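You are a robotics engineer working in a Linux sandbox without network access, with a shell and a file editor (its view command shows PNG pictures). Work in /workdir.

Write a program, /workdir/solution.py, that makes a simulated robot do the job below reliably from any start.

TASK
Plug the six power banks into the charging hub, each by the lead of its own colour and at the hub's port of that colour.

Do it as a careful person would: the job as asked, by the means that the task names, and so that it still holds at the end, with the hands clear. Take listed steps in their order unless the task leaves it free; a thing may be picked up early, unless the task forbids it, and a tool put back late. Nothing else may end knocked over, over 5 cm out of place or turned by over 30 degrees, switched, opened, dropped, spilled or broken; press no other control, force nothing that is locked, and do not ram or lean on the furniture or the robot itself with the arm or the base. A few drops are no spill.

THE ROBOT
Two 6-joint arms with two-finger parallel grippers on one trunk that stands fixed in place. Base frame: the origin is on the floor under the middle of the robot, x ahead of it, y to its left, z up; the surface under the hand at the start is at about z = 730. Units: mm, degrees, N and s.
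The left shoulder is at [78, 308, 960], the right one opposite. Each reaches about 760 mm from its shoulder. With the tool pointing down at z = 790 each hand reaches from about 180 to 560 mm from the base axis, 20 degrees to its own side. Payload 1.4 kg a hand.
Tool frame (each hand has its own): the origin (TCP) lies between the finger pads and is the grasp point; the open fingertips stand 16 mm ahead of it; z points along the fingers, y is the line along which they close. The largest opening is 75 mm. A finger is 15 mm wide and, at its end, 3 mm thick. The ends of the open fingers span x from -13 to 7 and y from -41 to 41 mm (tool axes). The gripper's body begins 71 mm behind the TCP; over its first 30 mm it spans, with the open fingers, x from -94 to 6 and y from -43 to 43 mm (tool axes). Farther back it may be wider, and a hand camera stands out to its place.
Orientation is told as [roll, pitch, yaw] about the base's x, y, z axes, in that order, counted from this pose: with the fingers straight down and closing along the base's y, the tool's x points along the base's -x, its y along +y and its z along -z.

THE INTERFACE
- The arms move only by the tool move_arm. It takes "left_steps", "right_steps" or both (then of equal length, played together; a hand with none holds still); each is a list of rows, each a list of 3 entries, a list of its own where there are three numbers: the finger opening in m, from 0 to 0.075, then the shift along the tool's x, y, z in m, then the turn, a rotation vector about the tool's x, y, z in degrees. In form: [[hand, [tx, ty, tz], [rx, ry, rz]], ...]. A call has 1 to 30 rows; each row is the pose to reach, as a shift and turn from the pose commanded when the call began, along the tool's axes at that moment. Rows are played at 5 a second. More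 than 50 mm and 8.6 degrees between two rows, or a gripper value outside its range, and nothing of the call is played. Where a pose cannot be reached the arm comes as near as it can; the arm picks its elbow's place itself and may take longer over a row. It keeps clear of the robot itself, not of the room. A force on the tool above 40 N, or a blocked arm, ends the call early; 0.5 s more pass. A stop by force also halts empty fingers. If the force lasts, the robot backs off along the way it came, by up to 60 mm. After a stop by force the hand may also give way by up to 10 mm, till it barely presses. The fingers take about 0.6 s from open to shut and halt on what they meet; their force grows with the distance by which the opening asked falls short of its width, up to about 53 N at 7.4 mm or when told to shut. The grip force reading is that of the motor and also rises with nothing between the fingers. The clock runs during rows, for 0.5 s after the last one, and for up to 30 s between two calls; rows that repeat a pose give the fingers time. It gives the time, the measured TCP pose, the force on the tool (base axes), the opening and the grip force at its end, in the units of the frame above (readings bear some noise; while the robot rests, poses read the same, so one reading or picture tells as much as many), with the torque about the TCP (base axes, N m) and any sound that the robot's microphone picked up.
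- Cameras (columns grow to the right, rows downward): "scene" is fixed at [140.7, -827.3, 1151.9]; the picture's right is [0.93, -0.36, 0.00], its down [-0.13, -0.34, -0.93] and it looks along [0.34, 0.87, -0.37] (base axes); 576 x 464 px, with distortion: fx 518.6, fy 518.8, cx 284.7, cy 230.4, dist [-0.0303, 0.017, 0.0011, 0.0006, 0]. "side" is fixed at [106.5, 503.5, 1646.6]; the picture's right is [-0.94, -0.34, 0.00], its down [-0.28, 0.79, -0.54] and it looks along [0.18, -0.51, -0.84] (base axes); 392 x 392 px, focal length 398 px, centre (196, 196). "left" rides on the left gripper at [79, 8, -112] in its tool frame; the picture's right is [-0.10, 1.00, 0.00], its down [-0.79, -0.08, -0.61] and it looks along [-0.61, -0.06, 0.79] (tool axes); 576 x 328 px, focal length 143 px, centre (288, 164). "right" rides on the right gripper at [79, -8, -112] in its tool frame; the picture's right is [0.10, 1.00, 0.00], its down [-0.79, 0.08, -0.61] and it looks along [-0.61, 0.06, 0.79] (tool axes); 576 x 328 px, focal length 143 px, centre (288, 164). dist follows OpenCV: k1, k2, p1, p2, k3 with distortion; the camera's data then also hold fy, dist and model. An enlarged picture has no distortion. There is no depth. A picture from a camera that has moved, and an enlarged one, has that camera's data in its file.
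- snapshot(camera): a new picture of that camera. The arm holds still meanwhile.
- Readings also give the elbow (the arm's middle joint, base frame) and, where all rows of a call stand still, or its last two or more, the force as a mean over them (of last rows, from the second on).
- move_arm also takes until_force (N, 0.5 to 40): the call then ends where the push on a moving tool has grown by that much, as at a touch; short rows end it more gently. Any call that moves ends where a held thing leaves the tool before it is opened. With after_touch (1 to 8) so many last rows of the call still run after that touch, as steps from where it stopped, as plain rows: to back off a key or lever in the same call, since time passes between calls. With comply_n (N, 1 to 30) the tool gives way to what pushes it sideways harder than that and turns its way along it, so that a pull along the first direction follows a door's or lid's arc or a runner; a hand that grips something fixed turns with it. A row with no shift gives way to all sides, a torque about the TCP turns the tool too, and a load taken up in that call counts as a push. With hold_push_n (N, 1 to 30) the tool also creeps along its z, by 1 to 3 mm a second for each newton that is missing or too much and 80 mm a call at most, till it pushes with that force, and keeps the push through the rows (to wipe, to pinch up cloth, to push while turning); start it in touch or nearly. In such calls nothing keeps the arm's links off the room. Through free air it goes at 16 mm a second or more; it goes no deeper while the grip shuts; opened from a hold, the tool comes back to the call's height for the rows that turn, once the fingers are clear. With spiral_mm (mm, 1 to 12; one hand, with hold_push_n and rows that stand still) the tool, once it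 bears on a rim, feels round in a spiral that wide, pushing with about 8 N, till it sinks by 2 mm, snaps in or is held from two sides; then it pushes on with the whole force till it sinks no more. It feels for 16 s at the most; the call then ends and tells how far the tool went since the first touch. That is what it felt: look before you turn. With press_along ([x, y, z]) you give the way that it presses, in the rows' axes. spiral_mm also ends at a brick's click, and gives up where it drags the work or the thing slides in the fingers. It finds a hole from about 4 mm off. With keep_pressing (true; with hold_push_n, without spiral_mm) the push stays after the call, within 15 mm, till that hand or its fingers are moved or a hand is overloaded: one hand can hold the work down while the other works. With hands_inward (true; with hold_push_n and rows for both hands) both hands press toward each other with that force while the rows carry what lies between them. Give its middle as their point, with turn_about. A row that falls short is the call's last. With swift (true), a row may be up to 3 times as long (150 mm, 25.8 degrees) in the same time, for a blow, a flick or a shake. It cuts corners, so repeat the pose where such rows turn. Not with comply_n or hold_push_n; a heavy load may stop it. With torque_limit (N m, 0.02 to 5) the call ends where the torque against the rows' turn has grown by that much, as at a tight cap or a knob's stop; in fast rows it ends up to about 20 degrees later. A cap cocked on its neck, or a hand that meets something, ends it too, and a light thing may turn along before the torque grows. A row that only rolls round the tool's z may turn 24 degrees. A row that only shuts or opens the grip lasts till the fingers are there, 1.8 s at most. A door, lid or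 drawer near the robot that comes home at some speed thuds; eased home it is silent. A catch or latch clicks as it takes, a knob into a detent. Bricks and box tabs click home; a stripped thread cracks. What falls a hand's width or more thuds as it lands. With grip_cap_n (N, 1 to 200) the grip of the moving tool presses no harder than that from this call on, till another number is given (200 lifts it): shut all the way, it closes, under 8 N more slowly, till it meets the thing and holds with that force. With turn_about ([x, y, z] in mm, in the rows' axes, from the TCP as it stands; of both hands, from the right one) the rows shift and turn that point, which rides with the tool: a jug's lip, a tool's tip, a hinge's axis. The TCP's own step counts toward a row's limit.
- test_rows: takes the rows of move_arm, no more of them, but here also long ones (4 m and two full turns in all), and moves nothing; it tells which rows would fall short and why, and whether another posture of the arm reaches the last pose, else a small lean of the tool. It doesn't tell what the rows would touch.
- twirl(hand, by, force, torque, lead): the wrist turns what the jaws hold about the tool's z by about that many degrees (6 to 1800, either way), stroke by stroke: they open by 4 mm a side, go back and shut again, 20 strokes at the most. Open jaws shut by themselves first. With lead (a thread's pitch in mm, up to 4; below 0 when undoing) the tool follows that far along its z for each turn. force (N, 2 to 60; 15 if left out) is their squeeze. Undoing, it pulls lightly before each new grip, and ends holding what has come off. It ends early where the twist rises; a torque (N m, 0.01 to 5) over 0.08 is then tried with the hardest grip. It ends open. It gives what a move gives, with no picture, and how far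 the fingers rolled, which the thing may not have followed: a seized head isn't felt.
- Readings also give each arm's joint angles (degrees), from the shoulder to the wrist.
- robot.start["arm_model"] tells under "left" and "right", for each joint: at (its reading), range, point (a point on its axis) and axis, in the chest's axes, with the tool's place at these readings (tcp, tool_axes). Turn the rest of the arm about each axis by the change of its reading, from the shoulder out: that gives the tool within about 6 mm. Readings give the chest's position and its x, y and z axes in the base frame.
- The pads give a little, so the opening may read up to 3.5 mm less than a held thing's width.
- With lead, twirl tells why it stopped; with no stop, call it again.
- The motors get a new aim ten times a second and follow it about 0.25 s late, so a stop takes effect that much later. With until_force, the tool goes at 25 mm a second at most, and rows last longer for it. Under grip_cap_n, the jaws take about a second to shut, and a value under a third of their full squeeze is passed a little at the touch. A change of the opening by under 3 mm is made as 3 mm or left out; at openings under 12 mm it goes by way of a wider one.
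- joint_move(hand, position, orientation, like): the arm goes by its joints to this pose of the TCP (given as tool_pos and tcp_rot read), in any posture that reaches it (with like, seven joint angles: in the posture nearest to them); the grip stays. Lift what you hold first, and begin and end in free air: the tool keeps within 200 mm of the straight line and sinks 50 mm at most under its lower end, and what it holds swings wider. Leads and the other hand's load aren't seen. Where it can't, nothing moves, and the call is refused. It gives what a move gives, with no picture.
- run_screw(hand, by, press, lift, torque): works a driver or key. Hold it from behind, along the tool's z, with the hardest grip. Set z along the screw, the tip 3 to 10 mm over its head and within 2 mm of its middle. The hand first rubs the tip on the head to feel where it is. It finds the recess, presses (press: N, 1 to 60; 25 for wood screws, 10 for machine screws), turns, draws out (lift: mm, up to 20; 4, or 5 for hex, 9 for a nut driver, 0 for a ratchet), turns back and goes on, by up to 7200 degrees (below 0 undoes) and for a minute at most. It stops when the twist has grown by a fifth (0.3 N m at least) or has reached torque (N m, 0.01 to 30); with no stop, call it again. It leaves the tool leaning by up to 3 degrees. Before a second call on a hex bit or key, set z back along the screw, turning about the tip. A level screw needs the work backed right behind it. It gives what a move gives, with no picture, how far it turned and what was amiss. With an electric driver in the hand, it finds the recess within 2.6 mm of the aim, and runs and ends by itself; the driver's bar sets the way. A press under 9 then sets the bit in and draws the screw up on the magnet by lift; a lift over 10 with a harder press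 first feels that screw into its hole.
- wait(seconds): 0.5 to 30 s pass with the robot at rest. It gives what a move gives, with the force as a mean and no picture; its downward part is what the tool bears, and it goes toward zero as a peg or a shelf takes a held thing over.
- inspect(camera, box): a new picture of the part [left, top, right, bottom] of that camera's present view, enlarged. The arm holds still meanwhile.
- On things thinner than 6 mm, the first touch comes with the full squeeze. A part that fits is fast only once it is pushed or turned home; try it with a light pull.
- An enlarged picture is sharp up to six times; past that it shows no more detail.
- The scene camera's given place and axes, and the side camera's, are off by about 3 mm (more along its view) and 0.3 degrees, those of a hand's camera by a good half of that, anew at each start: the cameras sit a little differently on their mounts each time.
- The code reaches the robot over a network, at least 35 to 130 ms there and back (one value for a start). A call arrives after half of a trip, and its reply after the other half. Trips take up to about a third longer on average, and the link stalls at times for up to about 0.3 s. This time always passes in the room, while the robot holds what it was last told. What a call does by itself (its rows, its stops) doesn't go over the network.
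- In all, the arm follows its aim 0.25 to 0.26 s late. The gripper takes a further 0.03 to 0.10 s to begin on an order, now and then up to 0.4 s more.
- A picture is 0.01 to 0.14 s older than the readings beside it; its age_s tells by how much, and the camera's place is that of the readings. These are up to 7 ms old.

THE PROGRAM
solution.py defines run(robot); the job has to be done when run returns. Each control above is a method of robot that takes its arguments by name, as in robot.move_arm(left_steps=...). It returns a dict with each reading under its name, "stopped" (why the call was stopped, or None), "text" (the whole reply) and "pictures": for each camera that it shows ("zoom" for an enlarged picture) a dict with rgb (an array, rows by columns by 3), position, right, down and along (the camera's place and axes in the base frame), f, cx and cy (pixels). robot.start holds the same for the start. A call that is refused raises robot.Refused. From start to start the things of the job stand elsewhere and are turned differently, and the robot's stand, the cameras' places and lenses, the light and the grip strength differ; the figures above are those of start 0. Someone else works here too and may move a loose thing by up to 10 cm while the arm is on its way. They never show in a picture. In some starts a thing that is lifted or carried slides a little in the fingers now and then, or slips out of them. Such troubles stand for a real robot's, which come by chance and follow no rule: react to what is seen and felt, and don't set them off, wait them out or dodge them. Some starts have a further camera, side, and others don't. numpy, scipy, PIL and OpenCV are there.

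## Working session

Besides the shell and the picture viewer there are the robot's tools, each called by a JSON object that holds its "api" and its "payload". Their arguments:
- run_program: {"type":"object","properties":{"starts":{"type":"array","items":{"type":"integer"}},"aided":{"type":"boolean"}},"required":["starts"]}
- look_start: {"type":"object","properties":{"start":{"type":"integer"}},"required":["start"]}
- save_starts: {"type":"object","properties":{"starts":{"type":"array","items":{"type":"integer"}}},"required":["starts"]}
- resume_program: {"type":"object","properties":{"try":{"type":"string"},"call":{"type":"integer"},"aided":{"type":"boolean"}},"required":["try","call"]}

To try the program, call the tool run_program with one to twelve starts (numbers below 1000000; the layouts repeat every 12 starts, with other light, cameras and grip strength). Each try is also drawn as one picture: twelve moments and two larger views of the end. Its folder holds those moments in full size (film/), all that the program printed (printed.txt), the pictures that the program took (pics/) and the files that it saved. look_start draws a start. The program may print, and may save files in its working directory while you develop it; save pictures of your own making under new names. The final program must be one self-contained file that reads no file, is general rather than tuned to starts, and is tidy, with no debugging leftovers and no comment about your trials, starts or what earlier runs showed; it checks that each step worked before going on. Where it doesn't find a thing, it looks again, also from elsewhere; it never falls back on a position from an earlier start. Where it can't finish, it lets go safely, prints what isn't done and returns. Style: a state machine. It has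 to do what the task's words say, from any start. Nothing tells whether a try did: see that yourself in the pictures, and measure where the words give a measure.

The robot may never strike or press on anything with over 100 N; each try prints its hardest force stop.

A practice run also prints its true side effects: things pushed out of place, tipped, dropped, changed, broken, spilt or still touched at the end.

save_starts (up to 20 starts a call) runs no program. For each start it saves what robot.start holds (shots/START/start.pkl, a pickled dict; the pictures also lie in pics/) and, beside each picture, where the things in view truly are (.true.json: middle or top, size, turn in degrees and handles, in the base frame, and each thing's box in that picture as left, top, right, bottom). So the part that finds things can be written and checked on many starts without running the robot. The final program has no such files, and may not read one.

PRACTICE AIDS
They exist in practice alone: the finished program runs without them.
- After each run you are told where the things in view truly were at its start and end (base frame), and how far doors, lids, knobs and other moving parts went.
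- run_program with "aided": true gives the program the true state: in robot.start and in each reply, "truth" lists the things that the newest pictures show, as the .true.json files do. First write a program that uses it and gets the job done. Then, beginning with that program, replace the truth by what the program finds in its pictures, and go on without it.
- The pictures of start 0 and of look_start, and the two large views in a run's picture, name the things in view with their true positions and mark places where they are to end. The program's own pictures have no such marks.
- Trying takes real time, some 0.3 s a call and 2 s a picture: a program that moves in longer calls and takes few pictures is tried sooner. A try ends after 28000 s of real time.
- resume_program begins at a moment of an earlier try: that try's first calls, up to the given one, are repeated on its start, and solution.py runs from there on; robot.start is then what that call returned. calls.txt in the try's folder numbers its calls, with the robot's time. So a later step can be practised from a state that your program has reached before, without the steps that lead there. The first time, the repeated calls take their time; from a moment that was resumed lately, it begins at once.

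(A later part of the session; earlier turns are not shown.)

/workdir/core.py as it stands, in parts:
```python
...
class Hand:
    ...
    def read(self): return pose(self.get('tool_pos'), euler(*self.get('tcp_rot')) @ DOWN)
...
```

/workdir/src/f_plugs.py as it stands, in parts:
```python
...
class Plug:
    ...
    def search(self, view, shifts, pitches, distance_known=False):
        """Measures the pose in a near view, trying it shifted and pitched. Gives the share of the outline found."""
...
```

{"api": "run_program", "payload": {"starts": [0,1,2,3]}}

```text
start 0: the program ran to its end; ended at 1375 s after 1101 calls; force stops 0; side effects: none; picture: runs/023_start0/film.png
truly, at the start (base frame, mm): orange lead middle [355.0, 100.0, 732.0]; orange large plug middle [474.0, 134.0, 734.0], turned -64.0 degrees; orange small plug middle [455.0, 173.0, 734.0], turned -64.0 degrees; red lead middle [349.0, 65.0, 732.0]; red large plug middle [472.0, 85.0, 734.0], turned -91.0 degrees; red small plug middle [471.0, 41.0, 734.0], turned -91.0 degrees; blue lead middle [361.0, 6.0, 732.0]; blue large plug middle [473.0, -48.0, 734.0], turned -105.0 degrees; blue small plug middle [484.0, -5.0, 734.0], turned -105.0 degrees; yellow lead middle [329.0, -140.0, 732.0]; yellow large plug middle [453.0, -140.0, 734.0], turned -100.0 degrees; yellow small plug middle [445.0, -183.0, 734.0], turned -100.0 degrees; purple lead middle [292.0, -216.0, 732.0]; purple large plug middle [400.0, -277.0, 734.0], turned -109.0 degrees; purple small plug middle [414.0, -236.0, 734.0], turned -109.0 degrees; green lead middle [317.0, -361.0, 732.0]
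truly, at the end (base frame, mm): orange lead middle [411.0, -256.0, 746.0]; orange large plug middle [518.0, -190.0, 764.0], turned -90.0 degrees; orange small plug middle [518.0, -320.0, 764.0], turned -90.0 degrees; red lead middle [428.0, 33.0, 747.0]; red large plug middle [517.0, -82.0, 764.0], turned -91.0 degrees; red small plug middle [484.0, 163.0, 764.0], turned -87.0 degrees; blue lead middle [410.0, -19.0, 734.0]; blue large plug middle [510.0, -98.0, 734.0], turned -131.0 degrees; blue small plug middle [510.0, -76.0, 734.0], turned -125.0 degrees; yellow lead middle [415.0, -13.0, 744.0]; yellow large plug middle [517.0, -154.0, 764.0], turned -90.0 degrees; yellow small plug middle [478.0, 54.0, 736.0], turned -120.0 degrees; purple lead middle [434.0, -241.0, 748.0]; purple large plug middle [518.0, -118.0, 764.0], turned -90.0 degrees; purple small plug middle [517.0, -365.0, 764.0], turned -91.0 degrees; green lead middle [395.0, 23.0, 745.0]
blue large plug: the fingers shut to 0 mm on it
yellow small plug: it is not where it was seen
yellow small plug: the fingers shut to 0 mm on it
red small plug: it is not where it was seen
red small plug: it is not where it was seen
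yellow small plug: the fingers shut to 7 mm on it
yellow small plug: the fingers shut to 0 mm on it
red small plug: it is not where it was seen
red small plug: it is not where it was seen
yellow small plug: the fingers shut to 0 mm on it
yellow small plug: the right arm was stopped: stopped in row 12 (right hand): the arm was blocked (hand on something outside); the commanded pose is now the measured one
orange large plug: it is not where it was seen
blue small plug: it is not where it was seen
blue small plug: it is not where it was seen
yellow small plug: the fingers shut to 0 mm on it
orange large plug: it is not where it was seen
orange small plug: it is not where it was seen
blue large plug: it is not where it was seen
orange small plug: it is not where it was seen
yellow small plug: the fingers shut to 0 mm on it
blue small plug: it is not where it was seen
blue large plug: no hand can get at it
blue small plug: it is not where it was seen
blue large plug: no hand can get at it
blue large plug: it is not where it was seen
blue small plug: it is not where it was seen

start 1: the program ran to its end; ended at 950 s after 822 calls; force stops 0; side effects: none; picture: runs/023_start1/film.png
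truly, at the start (base frame, mm): orange lead middle [297.0, 267.0, 733.0]; orange large plug middle [415.0, 303.0, 734.0], turned -70.0 degrees; orange small plug middle [397.0, 340.0, 734.0], turned -62.0 degrees; red lead middle [343.0, 228.0, 733.0]; red large plug middle [471.0, 245.0, 734.0], turned -92.0 degrees; red small plug middle [458.0, 201.0, 734.0], turned -86.0 degrees; blue lead middle [347.0, 136.0, 732.0]; blue large plug middle [455.0, 75.0, 734.0], turned -109.0 degrees; blue small plug middle [469.0, 117.0, 734.0], turned -109.0 degrees; yellow lead middle [372.0, 26.0, 732.0]; yellow large plug middle [495.0, 11.0, 734.0], turned -107.0 degrees; yellow small plug middle [482.0, -31.0, 734.0], turned -107.0 degrees; purple lead middle [321.0, -157.0, 732.0]; purple large plug middle [444.0, -140.0, 734.0], turned -72.0 degrees; purple small plug middle [430.0, -98.0, 734.0], turned -72.0 degrees; green lead middle [270.0, -236.0, 732.0]
truly, at the end (base frame, mm): orange lead middle [438.0, -42.0, 752.0]; orange large plug middle [517.0, -40.0, 764.0], turned -91.0 degrees; orange small plug middle [518.0, -169.0, 764.0], turned 89.0 degrees; red lead middle [436.0, 157.0, 745.0]; red large plug middle [518.0, 68.0, 764.0], turned -90.0 degrees; red small plug middle [516.0, 315.0, 764.0], turned -89.0 degrees; blue lead middle [405.0, -71.0, 741.0]; blue large plug middle [472.0, 30.0, 741.0], turned -32.0 degrees; blue small plug middle [518.0, -126.0, 764.0], turned -90.0 degrees; yellow lead middle [441.0, 137.0, 744.0]; yellow large plug middle [517.0, -4.0, 764.0], turned -90.0 degrees; yellow small plug middle [516.0, 227.0, 764.0], turned -94.0 degrees; purple lead middle [437.0, -92.0, 743.0]; purple large plug middle [517.0, 31.0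, 764.0], turned -87.0 degrees; purple small plug middle [517.0, -215.0, 764.0], turned -91.0 degrees; green lead middle [411.0, 204.0, 750.0]
blue large plug: it is not where it was seen
blue large plug: it is not where it was seen
blue large plug: it is not where it was seen
blue large plug: it is not where it was seen
blue large plug: it is not where it was seen
red large plug: it is not where it was seen
red large plug: it is not where it was seen
red large plug: it is not where it was seen
red large plug: it is not where it was seen
blue large plug: the fingers shut to 0 mm on it
blue large plug: no hand can get at it
blue large plug: the fingers shut to 0 mm on it
Not done: the blue large plug is not in its port.

start 2: the program ran to its end; ended at 1203 s after 1101 calls; force stops 0; side effects: none; picture: runs/023_start2/film.png
truly, at the start (base frame, mm): orange lead middle [251.0, 190.0, 732.0]; orange large plug middle [371.0, 160.0, 734.0], turned -93.0 degrees; orange small plug middle [374.0, 204.0, 734.0], turned -93.0 degrees; red lead middle [350.0, 86.0, 732.0]; red large plug middle [458.0, 147.0, 734.0], turned -71.0 degrees; red small plug middle [473.0, 106.0, 734.0], turned -71.0 degrees; blue lead middle [317.0, -45.0, 733.0]; blue large plug middle [438.0, -20.0, 735.0], turned -63.0 degrees; blue small plug middle [422.0, 23.0, 735.0], turned -70.0 degrees; yellow lead middle [381.0, -15.0, 733.0]; yellow large plug middle [504.0, 2.0, 734.0], turned -91.0 degrees; yellow small plug middle [502.0, -42.0, 734.0], turned -91.0 degrees; purple lead middle [287.0, -131.0, 733.0]; purple large plug middle [387.0, -205.0, 734.0], turned -119.0 degrees; purple small plug middle [405.0, -165.0, 734.0], turned -116.0 degrees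; green lead middle [308.0, -302.0, 732.0]
truly, at the end (base frame, mm): orange lead middle [410.0, -207.0, 747.0]; orange large plug middle [517.0, -140.0, 764.0], turned -90.0 degrees; orange small plug middle [518.0, -269.0, 764.0], turned -91.0 degrees; red lead middle [433.0, 91.0, 747.0]; red large plug middle [517.0, -32.0, 764.0], turned -91.0 degrees; red small plug middle [517.0, 214.0, 764.0], turned -86.0 degrees; blue lead middle [431.0, -104.0, 746.0]; blue large plug middle [517.0, 4.0, 764.0], turned -90.0 degrees; blue small plug middle [518.0, -224.0, 764.0], turned -91.0 degrees; yellow lead middle [444.0, -27.0, 759.0]; yellow large plug middle [517.0, -104.0, 764.0], turned -90.0 degrees; yellow small plug middle [518.0, 124.0, 764.0], turned -89.0 degrees; purple lead middle [436.0, -174.0, 744.0]; purple large plug middle [515.0, -67.0, 763.0], turned -94.0 degrees; purple small plug middle [518.0, -315.0, 764.0], turned -91.0 degrees; green lead middle [409.0, 103.0, 746.0]
yellow large plug: it is not where it was seen
yellow small plug: it is not where it was seen
yellow large plug: it is not where it was seen
yellow small plug: it is no longer in the fingers
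yellow large plug: it is not where it was seen
yellow large plug: it is not where it was seen
yellow large plug: the fingers shut to 0 mm on it
yellow large plug: the right arm was stopped: stopped in row 4 (right hand): the arm was blocked (hand on something outside); the commanded pose is now the measured one

start 3: the program ran to its end; ended at 1282 s after 1101 calls; force stops 0; side effects: none; picture: runs/023_start3/film.png
truly, at the start (base frame, mm): orange lead middle [291.0, 216.0, 732.0]; orange large plug middle [412.0, 243.0, 734.0], turned -67.0 degrees; orange small plug middle [394.0, 284.0, 734.0], turned -67.0 degrees; red lead middle [358.0, 222.0, 734.0]; red large plug middle [483.0, 196.0, 734.0], turned -129.0 degrees; red small plug middle [455.0, 162.0, 734.0], turned -129.0 degrees; blue lead middle [380.0, 39.0, 732.0]; blue large plug middle [504.0, 32.0, 734.0], turned -83.0 degrees; blue small plug middle [498.0, 76.0, 734.0], turned -83.0 degrees; yellow lead middle [373.0, -64.0, 732.0]; yellow large plug middle [486.0, -12.0, 734.0], turned -75.0 degrees; yellow small plug middle [497.0, -54.0, 734.0], turned -75.0 degrees; purple lead middle [313.0, -164.0, 734.0]; purple large plug middle [440.0, -161.0, 735.0], turned -77.0 degrees; purple small plug middle [422.0, -107.0, 734.0], turned -81.0 degrees; green lead middle [353.0, -189.0, 733.0]
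truly, at the end (base frame, mm): orange lead middle [416.0, -133.0, 750.0]; orange large plug middle [518.0, -90.0, 764.0], turned -90.0 degrees; orange small plug middle [518.0, -220.0, 764.0], turned -90.0 degrees; red lead middle [437.0, 143.0, 746.0]; red large plug middle [517.0, 18.0, 763.0], turned -90.0 degrees; red small plug middle [517.0, 265.0, 764.0], turned -89.0 degrees; blue lead middle [442.0, -43.0, 748.0]; blue large plug middle [517.0, 54.0, 764.0], turned -90.0 degrees; blue small plug middle [517.0, -174.0, 764.0], turned -92.0 degrees; yellow lead middle [439.0, 50.0, 746.0]; yellow large plug middle [517.0, -53.0, 764.0], turned -92.0 degrees; yellow small plug middle [518.0, 175.0, 764.0], turned -89.0 degrees; purple lead middle [429.0, -140.0, 748.0]; purple large plug middle [518.0, -18.0, 764.0], turned -90.0 degrees; purple small plug middle [518.0, -264.0, 764.0], turned -92.0 degrees; green lead middle [397.0, -155.0, 745.0]
yellow small plug: it is no longer in the fingers
green large plug: it is not where it was seen
green small plug: no hand can get at it
green large plug: it is not where it was seen
green small plug: it is not where it was seen
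green large plug: it is not where it was seen
green large plug: it is not where it was seen
green small plug: no hand can get at it
green small plug: no hand can get at it
green large plug: it is not where it was seen
green small plug: no hand can get at it
green large plug: it is not where it was seen
green small plug: no hand can get at it
green large plug: it is not where it was seen
green small plug: it is not where it was seen
green large plug: it is not where it was seen
green small plug: no hand can get at it
```

```bash
cd /workdir && cat > e20.py <<'EOF'
# compact story of a run: one line for each study
import sys,glob,re
for d in sorted(glob.glob('/workdir/runs/%s*'%sys.argv[1])):
    print('==',d[-10:]); line=''; n=0
    for l in open(d+'/out.txt').read().split('\n'):
        w=l.split()
        if not w: continue
        pic=(re.findall(r'#\d+',l) or [''])[-1]
        if l.startswith('> study'): line+='\n%s %s%s'%(w[-2],w[2][0],w[3][0].upper()); n=0
        elif l.startswith('  study'): m=re.findall(r'-?[\d.]+',l); line+=' (%.0f,%.0f,%.0f) t%s%s'%(float(m[0]),float(m[1]),float(m[5]),m[6],pic)
        elif l.startswith('  lost'): line+=' lost'+pic
        elif l.startswith('  grasp'):
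            m=re.search(r'array\(\[(-?[\d.]+).*float64\((-?[\d.]+)',l)
            line+=' '+w[1][0].upper()+(' firm' if not m else ' at%.0f/%.0f'%(float(m[1]),float(m[2])))+''.join(' %s%s'%(k[:2],w[w.index(k)+1]) for k in('sweep','cost','snag') if float(w[w.index(k)+1])>.9)+(' drop' if 'drop' in l else '')
        elif l.startswith('  lying'): n+=1; last='ly%dx%s%s'%(n,w[1],pic)
        elif l.startswith('  gap'): line+=' '+last+' g'+w[1]; n=0
        elif l.startswith('  tip'): n+=1; tip=l[l.index('[')+1:].split()[0]
        elif l.startswith('> offer'): n=0
        elif l.startswith('  go'): line+=' go%d%s'%(n,'s' if 'stuck' in l else ''); n=0
        elif l.startswith('  F'): line+=' F%s>%s'%(w[1],tip); n=0
        elif l.startswith('  BAD'): line+=' BAD'
        elif l.startswith('   !'): line+=' !'+('blk' if 'blocked' in l else 'force' if 'force' in l else 'left' if 'left the' in l else '')+(w[-1] if w[-1]!='None' else '')
        elif l.startswith('TROUBLE'): line+=(' '+last if 'where it' in l and n else '')+' T:'+l[8:40]; n=0
        elif l.startswith('review'): line+='\n'+l.replace("'",'').replace('None','-').replace(' ','')
        elif l.startswith(('real','MAX','Trace','> finish')): line+='\n'+l
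    print(line)
EOF
python e20.py 023_start0; python e20.py 023_start1
```

```text
== 023_start0

@27 bL (-58,53,-15) t1.31#13 R firm ly2x0.86#16 g0.0 T:the fingers shut to 0 mm on it
@45 yL (-78,-40,-10) t1.53#21 R firm ly2x0.73#24 g14.7 go1 !snap F22>8.8
@71 yS (-56,-96,4) t1.41#31 R firm ly2x0.81#34 g11.3 go3 F21>0.6 F25>0.8 go1 !snap F21>7.2
@121 pS (-115,-136,-20) t1.34#51 R firm ly4x0.81#56 g11.3 go2s !snap F21>7.9
@153 pL (-57,-183,43) t1.18#65 R firm ly2x0.80#68 g14.7 go1 !snap F22>7.7
@185 rS (-62,141,-4) t1.52#77 L firm ly2x0.78#80 g11.3 go1 !snap F21>7.3
@212 rL (-22,186,-22) t1.43#87 L at-63/-0 co8.0 sn88 drop ly1x0.51#89 g2.3 !pop
@229 rL (-70,100,-10) t1.28#91 R firm sw35 co2.1 ly6x0.88#98 g14.7 go1 !snap F22>9.9
review[(gL,[-,-,-]),(gS,[-,-]),(bL,[-,-]),(bS,[-,-]),(rL,[0.2,-0.2,0.8]),(rS,[-,-]),(pL,[1.5,1.8,1.8]),(pS,[3.2,3.0]),(yL,[0.8,1.2]),(yS,[-,-]),(oL,[-,-,-]),(oS,[-,-])]
@294 yS (-38,76,-2) t1.40#122 R firm sn18 ly5x0.44#128 T:it is not where it was seen
@318 yS (-38,72,-5) t1.38#133 R firm ly2x0.63#136 g0.0 T:the fingers shut to 0 mm on it
@362 rS lost#152 T:it is not where it was seen
@374 rS lost#157 T:it is not where it was seen
@387 yS (-28,90,6) t1.43#162 R firm ly4x0.57#167 g6.7 T:the fingers shut to 7 mm on it
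@412 yS (-23,88,5) t1.38#173 R firm ly2x0.60#176 g0.0 T:the fingers shut to 0 mm on it
@433 rS lost#182 T:it is not where it was seen
@446 rS lost#187 T:it is not where it was seen
@459 yS (-22,105,16) t1.22#192 R at-32/-0 co5.7 drop ly1x0.48#194 g1.6
@476 yS (-52,130,5) t1.41#196 R firm ly2x0.69#199 g0.0 T:the fingers shut to 0 mm on it
@509 gL (-91,-235,16) t1.19#210 R firm sn24 ly2x0.88#213 g14.7 go2 !snap F22>9.5
@538 gS (-92,-254,-59) t1.28#221 R firm drop ly2x0.86#224 g11.3
@555 gS (-151,277,54) t1.58#226 L firm ly2x0.83#229 g11.3 go1 F21>0.9 !snap F25>7.3
@613 yS (-51,134,18) t1.51#250 R firm sw5 ly4x0.86#255 g11.3 !blk T:the right arm was stopped: stopp
@657 oL (-82,254,31) t1.05#266 L at-45/-0 co6.0 sn60 drop ly1x0.44#268 T:it is not where it was seen
@695 bS lost#284 T:it is not where it was seen
@710 bS lost#290 T:it is not where it was seen
@721 yS (-50,154,-36) t1.30#295 R firm sw10 ly6x0.57#302 g0.0 T:the fingers shut to 0 mm on it
@756 oL (-82,254,31) t1.09#310 L at-51/-0 co6.0 sn62 drop ly1x0.49#312 g1.2
@772 oL (-86,248,24) t1.07#314 L at-51/-0 co6.1 sn50 drop ly1x0.58#316 g1.8
@789 oL (-124,250,18) t1.33#318 R firm ly2x0.32#321 T:it is not where it was seen
@826 oS lost#334 T:it is not where it was seen
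@861 bL (-29,9,-42) t1.17#349 R at-86/10 co9.3 sn109 drop ly1x0.24#351 T:it is not where it was seen
@875 oS lost#356 T:it is not where it was seen
@910 yS (-50,153,-35) t1.54#371 R firm sw15 ly6x0.62#378 g0.0 T:the fingers shut to 0 mm on it
@941 bS lost#386 T:it is not where it was seen
@954 oL (-129,272,28) t1.11#391 R firm sw15 ly5x0.71#397 g15.0 go2 !snap F22>8.8
@991 oS (-154,243,60) t1.12#405 R firm ly2x0.86#408 g11.3 go1 !snap F21>6.5
@1027 bL (-21,3,-42) t1.08#419 T:no hand can get at it
@1040 bS lost#425 T:it is not where it was seen
@1053 bL (-21,3,-42) t1.12#431 T:no hand can get at it
@1082 bL (-21,3,-42) t1.11#444 R at-39/180 co15.0 sn71 drop ly1x0.43#446 T:it is not where it was seen
@1094 bS lost#450 T:it is not where it was seen
MAXCALLS
real 1343s cpu 102s calls 1101 sim 1375
== 023_start1

@27 yL (-36,-38,-18) t1.54#13 R firm ly2x0.78#16 g14.8 go2 !snap F22>7.8
@55 yS (-44,-83,-4) t1.61#24 L firm ly2x0.84#27 g11.3 go1 !snap F21>5.8
@89 pS (-100,-147,17) t1.23#37 R firm ly2x0.89#40 g11.3 go1 !snap F21>7.0
@115 pL (-82,-190,32) t1.18#47 R firm ly2x0.81#50 g14.7 go3 !snap F22>8.6
@152 bL (-75,25,-19) t1.49#62 L firm ly2x0.86#65 g14.7 go3 !snap F22>8.8
@182 bS (-44,68,-32) t1.23#74 L firm drop ly6x0.76#81 g11.2 !pop
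@207 bS (-119,-103,-46) t1.35#83 R firm sn11 ly2x0.89#86 g11.2 go1 !snap F21>6.8
review[(gL,[-,-,-]),(gS,[-,-]),(bL,[-,-]),(bS,[2.2,2.2]),(rL,[-,-,-]),(rS,[-,-]),(pL,[1.8,1.8,-]),(pS,[2.8,2.0]),(yL,[1.2,1.0]),(yS,[1.5,1.2]),(oL,[-,-,-]),(oS,[-,-])]
@264 bL lost#110 T:it is not where it was seen
@276 bL (-44,-31,62) t0.99#115 L at-55/165 co7.1 sn75 drop ly1x0.14#117 T:it is not where it was seen
@291 bL lost#122 T:it is not where it was seen
@303 bL (-45,-31,61) t0.98#127 L at-55/165 co7.5 sn80 drop ly1x0.12#129 T:it is not where it was seen
@318 bL lost#134 T:it is not where it was seen
@330 rS (-71,151,4) t0.91#139 L firm sw20 co4.5 ly3x0.86#143 g11.2 go2 !snap F21>7.4
@362 rL (-55,198,-15) t1.22#151 L at-75/15 co7.0 sn91 drop ly1x0.33#153 T:it is not where it was seen
@392 rL (-55,197,-16) t1.15#165 L at-75/5 co7.0 sn91 drop ly1x0.22#167 T:it is not where it was seen
@422 rL (-55,197,-16) t1.22#179 L at-75/5 co7.0 sn91 drop ly1x0.27#181 T:it is not where it was seen
@452 rL (-55,197,-16) t1.15#193 L at-75/5 co7.0 sn91 drop ly1x0.30#195 T:it is not where it was seen
@482 oL (-113,252,36) t1.48#207 L firm ly2x0.82#210 g14.8 go4 !snap F22>8.4
@515 oS (-118,290,83) t1.45#220 L firm drop ly2x0.73#223 g11.2
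@532 oS (-152,-199,-106) t1.50#225 L firm drop ly4x0.56#230 g11.2
@555 oS (-181,-217,-34) t1.54#232 R firm ly2x0.89#235 g11.2 go1 !snap F21>7.2
@587 gL (-140,-249,15) t1.25#244 R firm drop ly2x0.91#247 g14.8
@604 gL (-146,-72,11) t1.39#249 L firm ly2x0.84#252 g15.0 go2 !snap F22>10.2
@634 gS (-158,-245,-59) t1.22#260 L firm ly2x0.86#263 g11.2 go2 !snap F21>7.9
@670 rL (-236,-81,-156) t1.30#273 L firm sw20 ly3x0.88#277 g14.7 go6 !snap F22>9.2
@711 bL (-53,-22,63) t1.13#290 L at-86/165 co10.7 sn119 drop ly1x0.84#292 g0.0 T:the fingers shut to 0 mm on it
@727 bL (-54,-22,59) t1.19#296 T:no hand can get at it
@734 bL (-54,-23,61) t1.24#299 L at-80/170 co10.6 sn112 drop ly1x0.85#301 g0.0 T:the fingers shut to 0 mm on it
review[(gL,[1.8,1.8,1.8]),(gS,[2.0,1.5]),(bL,[-,-]),(bS,[2.2,2.5]),(rL,[1.2,1.5,1.5]),(rS,[0.2,0.0]),(pL,[-,1.2,-]),(pS,[2.0,3.0]),(yL,[1.0,0.8]),(yS,[-0.2,0.0]),(oL,[1.2,1.2,0.8]),(oS,[2.2,2.5])]
review[(gL,[1.5,1.5,1.8]),(gS,[2.5,1.5]),(bL,[-,-]),(bS,[2.5,3.0]),(rL,[1.2,1.5,1.2]),(rS,[1.2,-0.2]),(pL,[1.2,1.2,-]),(pS,[2.2,3.8]),(yL,[1.0,1.0]),(yS,[0.5,-0.2]),(oL,[1.2,1.2,1.0]),(oS,[2.8,3.2])]
> finish  @820 947s
real 1065s cpu 60s calls 822 sim 950
```

```bash
cd /workdir && python e20.py 023_start2; python e20.py 023_start3
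```

```text
== 023_start2

@27 pS (-124,-115,-26) t1.32#13 R firm ly2x0.89#16 g11.2 go2 !snap F21>7.1
@55 pL (-58,-173,50) t1.18#25 R firm ly2x0.88#28 g14.8 go4 !snap F22>8.9
@96 bL (-91,29,29) t1.18#41 L firm sw10 ly4x0.81#46 g14.8 go5 !snap F22>8.9
@135 bS (-100,83,2) t1.21#57 R firm ly2x0.89#60 g11.2 go2 F21>0.4 !blk F25>-17.9 go3 !snap F21>6.7
@190 oL (-158,211,-4) t1.43#79 R firm ly2x0.91#82 g14.8 go2s !snap F22>7.4
@220 oS (-168,215,77) t1.48#90 R firm ly3x0.86#94 g11.2 go1 !snap F21>5.9
@256 rS (-50,160,44) t1.29#103 L firm ly2x0.89#106 g11.2 go8 F21>0.2 !blk F25>-20.4 go3s !snap F21>6.2
@316 rL (-48,204,-44) t1.31#128 L firm ly2x0.90#131 g14.8 go7s !snap F22>7.9
@362 yL (-28,48,22) t1.44#147 R at-87/5 co8.5 sn110 drop ly1x0.25#149 T:it is not where it was seen
@374 yS (-18,8,33) t1.41#153 R at-86/-5 co7.5 sn91 drop ly1x0.40#155 T:it is not where it was seen
@386 gL (-98,-246,4) t1.37#159 R firm sn10 ly2x0.91#162 g14.8 go6s !snap F22>7.8
@424 gS (-136,-242,-76) t1.44#175 R firm drop ly2x0.86#178 g11.2
@446 gS (-34,174,25) t1.25#180 L firm ly2x0.83#183 g11.2 go2s !snap F21>6.9
@478 yL (-37,45,23) t1.05#192 R at-81/0 co7.2 sn91 drop ly1x0.28#194 T:it is not where it was seen
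@491 yS (-19,6,32) t1.32#198 R at-80/-5 co7.3 sn85 drop ly1x0.68#200 g1.4 T:it is no longer in the fingers
@510 yL (-28,48,22) t1.39#204 R at-86/0 co8.6 sn117 drop ly1x0.25#206 T:it is not where it was seen
@520 yS (-65,-45,28) t1.11#209 R firm sw20 co3.4 drop ly6x0.78#216 g11.2
@547 yS (-50,151,24) t1.22#218 L firm ly2x0.63#221 g11.2 go4 !snap F21>7.0
@581 yL lost#231 T:it is not where it was seen
review[(gL,[1.8,1.5,1.5]),(gS,[2.2,2.0]),(bL,[1.5,1.2]),(bS,[1.8,1.5]),(rL,[1.0,1.2,1.0]),(rS,[1.5,1.0]),(pL,[-1.2,-1.0,-1.0]),(pS,[2.5,2.0]),(yL,[-,-]),(yS,[1.8,1.2]),(oL,[0.8,1.0,1.2]),(oS,[2.0,1.8])]
@639 yL (-25,55,2) t1.31#261 R at-80/20 co7.2 sn101 drop ly1x0.70#263 g0.0 T:the fingers shut to 0 mm on it
@658 yL (-30,53,-0) t1.23#268 R firm sw10 co3.3 sn23 !blk T:the right arm was stopped: stopp
@679 yL (-25,56,2) t1.26#275 L at-86/-150 co7.9 sn98 drop ly1x0.51#277 g1.4
@697 yL (-147,47,40) t1.17#279 R firm ly2x0.84#282 g14.8 go1 !snap F22>8.3
review[(gL,[1.8,1.2,1.8]),(gS,[2.5,1.8]),(bL,[1.2,-]),(bS,[1.5,1.8]),(rL,[1.0,1.0,0.8]),(rS,[1.8,1.0]),(pL,[-0.8,-0.5,-1.2]),(pS,[2.5,2.2]),(yL,[1.0,1.2]),(yS,[2.0,0.8]),(oL,[0.8,1.0,1.2]),(oS,[1.8,1.8])]
review[(gL,[1.5,1.2,2.0]),(gS,[2.5,1.8]),(bL,[1.2,-]),(bS,[1.8,1.5]),(rL,[0.8,-,0.8]),(rS,[1.8,1.0]),(pL,[-1.2,-1.2,-1.2]),(pS,[3.0,2.0]),(yL,[0.8,0.8]),(yS,[2.0,1.5]),(oL,[0.8,0.8,1.0]),(oS,[2.0,1.5])]
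review[(gL,[1.5,1.8,1.8]),(gS,[2.5,2.0]),(bL,[1.0,-]),(bS,[2.0,1.8]),(rL,[0.8,0.8,1.0]),(rS,[1.8,1.0]),(pL,[-1.2,-1.2,-1.2]),(pS,[3.0,2.2]),(yL,[1.0,0.8]),(yS,[1.8,1.0]),(oL,[0.8,1.0,0.8]),(oS,[2.5,1.5])]
review[(gL,[1.5,1.2,1.8]),(gS,[2.5,1.8]),(bL,[1.0,-]),(bS,[1.2,1.8]),(rL,[1.0,1.0,0.5]),(rS,[2.0,1.0]),(pL,[-1.0,-1.2,-1.2]),(pS,[2.2,2.2]),(yL,[0.8,1.0]),(yS,[2.0,1.2]),(oL,[0.8,1.0,1.2]),(oS,[1.5,1.8])]
review[(gL,[1.2,1.5,2.2]),(gS,[2.8,1.8]),(bL,[1.2,-]),(bS,[1.8,1.8]),(rL,[0.8,-,0.8]),(rS,[2.0,1.0]),(pL,[-1.2,-1.0,-1.2]),(pS,[2.8,2.2]),(yL,[0.8,1.0]),(yS,[2.2,1.5]),(oL,[1.0,0.8,1.0]),(oS,[2.2,2.0])]
review[(gL,[1.5,1.2,1.8]),(gS,[2.5,2.0]),(bL,[0.8,-]),(bS,[1.8,1.8]),(rL,[1.0,0.8,0.8]),(rS,[2.0,1.2]),(pL,[-1.2,-1.5,-1.2]),(pS,[2.8,2.2]),(yL,[0.8,0.8]),(yS,[1.8,1.8]),(oL,[0.8,1.0,0.8]),(oS,[2.0,1.8])]
review[(gL,[1.2,0.8,1.8]),(gS,[2.2,2.0]),(bL,[0.8,-]),(bS,[1.8,2.2]),(rL,[0.8,0.8,0.2]),(rS,[1.8,1.0]),(pL,[-1.2,-1.5,-]),(pS,[2.5,3.0]),(yL,[0.8,0.8]),(yS,[1.8,1.5]),(oL,[1.0,1.0,0.5]),(oS,[1.8,2.2])]
MAXCALLS
real 1250s cpu 61s calls 1101 sim 1203
== 023_start3

@24 bL (-27,32,6) t1.31#12 L firm sn22 ly2x0.75#15 g14.7 go1 !snap F22>9.2
@51 bS (-34,77,-1) t1.38#22 L at-38/-5 co5.5 drop ly1x0.84#24 g2.0
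@67 bS (-56,83,-5) t1.24#26 R firm ly3x0.81#30 g11.2 go1 F21>0.4 !blk F25>-15.6 go2s !snap F21>6.5
@120 rS (-74,162,-39) t1.52#47 L firm ly2x0.89#50 g11.2 go1 !snap F21>6.8
@146 rL (-27,180,-42) t1.39#57 L at-33/5 co5.3 drop ly1x0.88#59 g1.5
@162 rL (-72,133,-67) t1.54#61 L firm ly2x0.82#64 g14.7 go2 !snap F22>9.1
@194 yL (-45,-12,16) t1.38#74 L firm ly2x0.91#77 g14.7 go2 !snap F22>8.7
@222 yS (-32,-54,22) t1.20#85 R at-44/-5 co7.2 drop ly1x0.63#87 g2.0
@240 yS (-36,-12,14) t1.36#89 L at-32/0 co5.3 sn20 drop ly1x0.90#91 g3.5
@259 yS (-47,12,46) t1.09#93 L at-32/-5 co5.3 sn35 drop ly1x0.85#95 g3.3
@276 yS (-56,17,51) t1.07#97 L at-32/0 co5.3 sn32 drop ly1x0.88#99 g3.3
@293 yS (-21,22,34) t1.33#102 L at-50/-175 co6.0 sn62 drop ly1x0.63#104 g1.1 T:it is no longer in the fingers
@313 yS (-54,20,41) t1.07#108 L at-32/-5 co5.3 sn36 drop ly1x0.88#110 g3.3
@330 yS (-146,112,54) t1.48#112 L firm sn6 ly2x0.81#115 g11.2 go2 !snap F21>7.4
@362 pS (-107,-108,12) t1.17#125 R firm sn12 ly2x0.84#128 g11.2 go1 !snap F21>6.6
@391 pL (-72,-168,54) t1.35#135 R firm sn12 ly2x0.77#138 g14.7 go1 !snap F22>9.1
@426 gL (-19,-204,0) t1.07#148 R at-50/-15 co6.7 drop ly1x0.78#150 g1.3
@445 gL lost#152 T:it is not where it was seen
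@457 oL (-120,247,22) t1.50#157 L firm drop ly2x0.91#160 g14.7
@474 oL (-122,83,-11) t1.41#162 R firm sn9 ly3x0.91#166 g14.7 go3 !snap F22>9.4
@509 oS (-135,251,78) t1.41#175 L firm drop ly2x0.84#178 g11.2
@527 oS (-174,-191,-59) t1.22#180 R firm ly3x0.89#184 g11.4 go3 !snap F21>7.0
@570 gS (-28,-238,-68) t0.91#198 T:no hand can get at it
@582 gL lost#202 T:it is not where it was seen
@589 gS lost#205 T:it is not where it was seen
@612 gL lost#215 T:it is not where it was seen
@621 gL (-118,-199,-34) t1.23#219 L firm co3.5 sn25 ly1x0.17#221 T:it is not where it was seen
@641 gS (-31,-240,-57) t1.17#228 T:no hand can get at it
@648 gS (-26,-237,-58) t0.96#231 T:no hand can get at it
@671 gL lost#241 T:it is not where it was seen
@694 gS (-18,-236,-55) t1.08#251 T:no hand can get at it
@703 gL (-117,-199,-34) t1.16#255 L firm co3.4 sn26 ly1x0.21#257 T:it is not where it was seen
@723 gS (-26,-236,-55) t1.11#264 T:no hand can get at it
@730 gL lost#267 T:it is not where it was seen
@753 gS lost#278 T:it is not where it was seen
@762 gL lost#281 T:it is not where it was seen
@769 gS (-23,-236,-56) t1.05#284 T:no hand can get at it
review[(gL,[-,-,-]),(gS,[-,-]),(bL,[0.2,0.2]),(bS,[1.0,1.0]),(rL,[0.2,0.2,0.2]),(rS,[1.2,1.5]),(pL,[1.2,-,-]),(pS,[2.8,2.2]),(yL,[-,-0.2]),(yS,[1.8,2.0]),(oL,[0.2,0.8,0.8]),(oS,[1.2,1.2])]
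review[(gL,[-,-,-]),(gS,[-,-]),(bL,[0.5,0.2]),(bS,[-,1.2]),(rL,[0.2,0.2,0.2]),(rS,[1.2,1.8]),(pL,[1.2,-,-]),(pS,[-,2.5]),(yL,[-,-0.2]),(yS,[1.5,2.0]),(oL,[0.8,1.0,1.0]),(oS,[-,1.2])]
review[(gL,[-,-,-]),(gS,[-,-]),(bL,[0.2,0.5]),(bS,[-,0.8]),(rL,[0.8,0.2,0.2]),(rS,[1.2,1.5]),(pL,[1.5,-,-]),(pS,[-,2.2]),(yL,[-,0.0]),(yS,[1.5,1.8]),(oL,[0.8,1.0,1.0]),(oS,[-3.8,1.5])]
review[(gL,[-,-,-]),(gS,[-,-]),(bL,[0.5,0.5]),(bS,[-,1.0]),(rL,[0.5,0.2,0.2]),(rS,[1.2,1.5]),(pL,[1.5,-,-]),(pS,[-,2.8]),(yL,[-,0.0]),(yS,[1.8,2.0]),(oL,[0.8,1.2,1.0]),(oS,[-,1.2])]
review[(gL,[-,-,-]),(gS,[-,-]),(bL,[1.0,0.2]),(bS,[-,1.0]),(rL,[0.0,0.8,0.2]),(rS,[1.2,1.8]),(pL,[1.0,-,-]),(pS,[-,2.2]),(yL,[-,0.5]),(yS,[1.8,1.8]),(oL,[0.8,0.5,1.0]),(oS,[-,1.5])]
review[(gL,[-,-,-]),(gS,[-,-]),(bL,[0.5,0.8]),(bS,[-,1.0]),(rL,[0.2,0.0,0.2]),(rS,[1.5,1.8]),(pL,[1.0,-,-]),(pS,[-,2.5]),(yL,[-,-0.2]),(yS,[2.0,1.8]),(oL,[0.5,0.5,1.0]),(oS,[-4.5,1.2])]
MAXCALLS
real 1225s cpu 71s calls 1101 sim 1282
```

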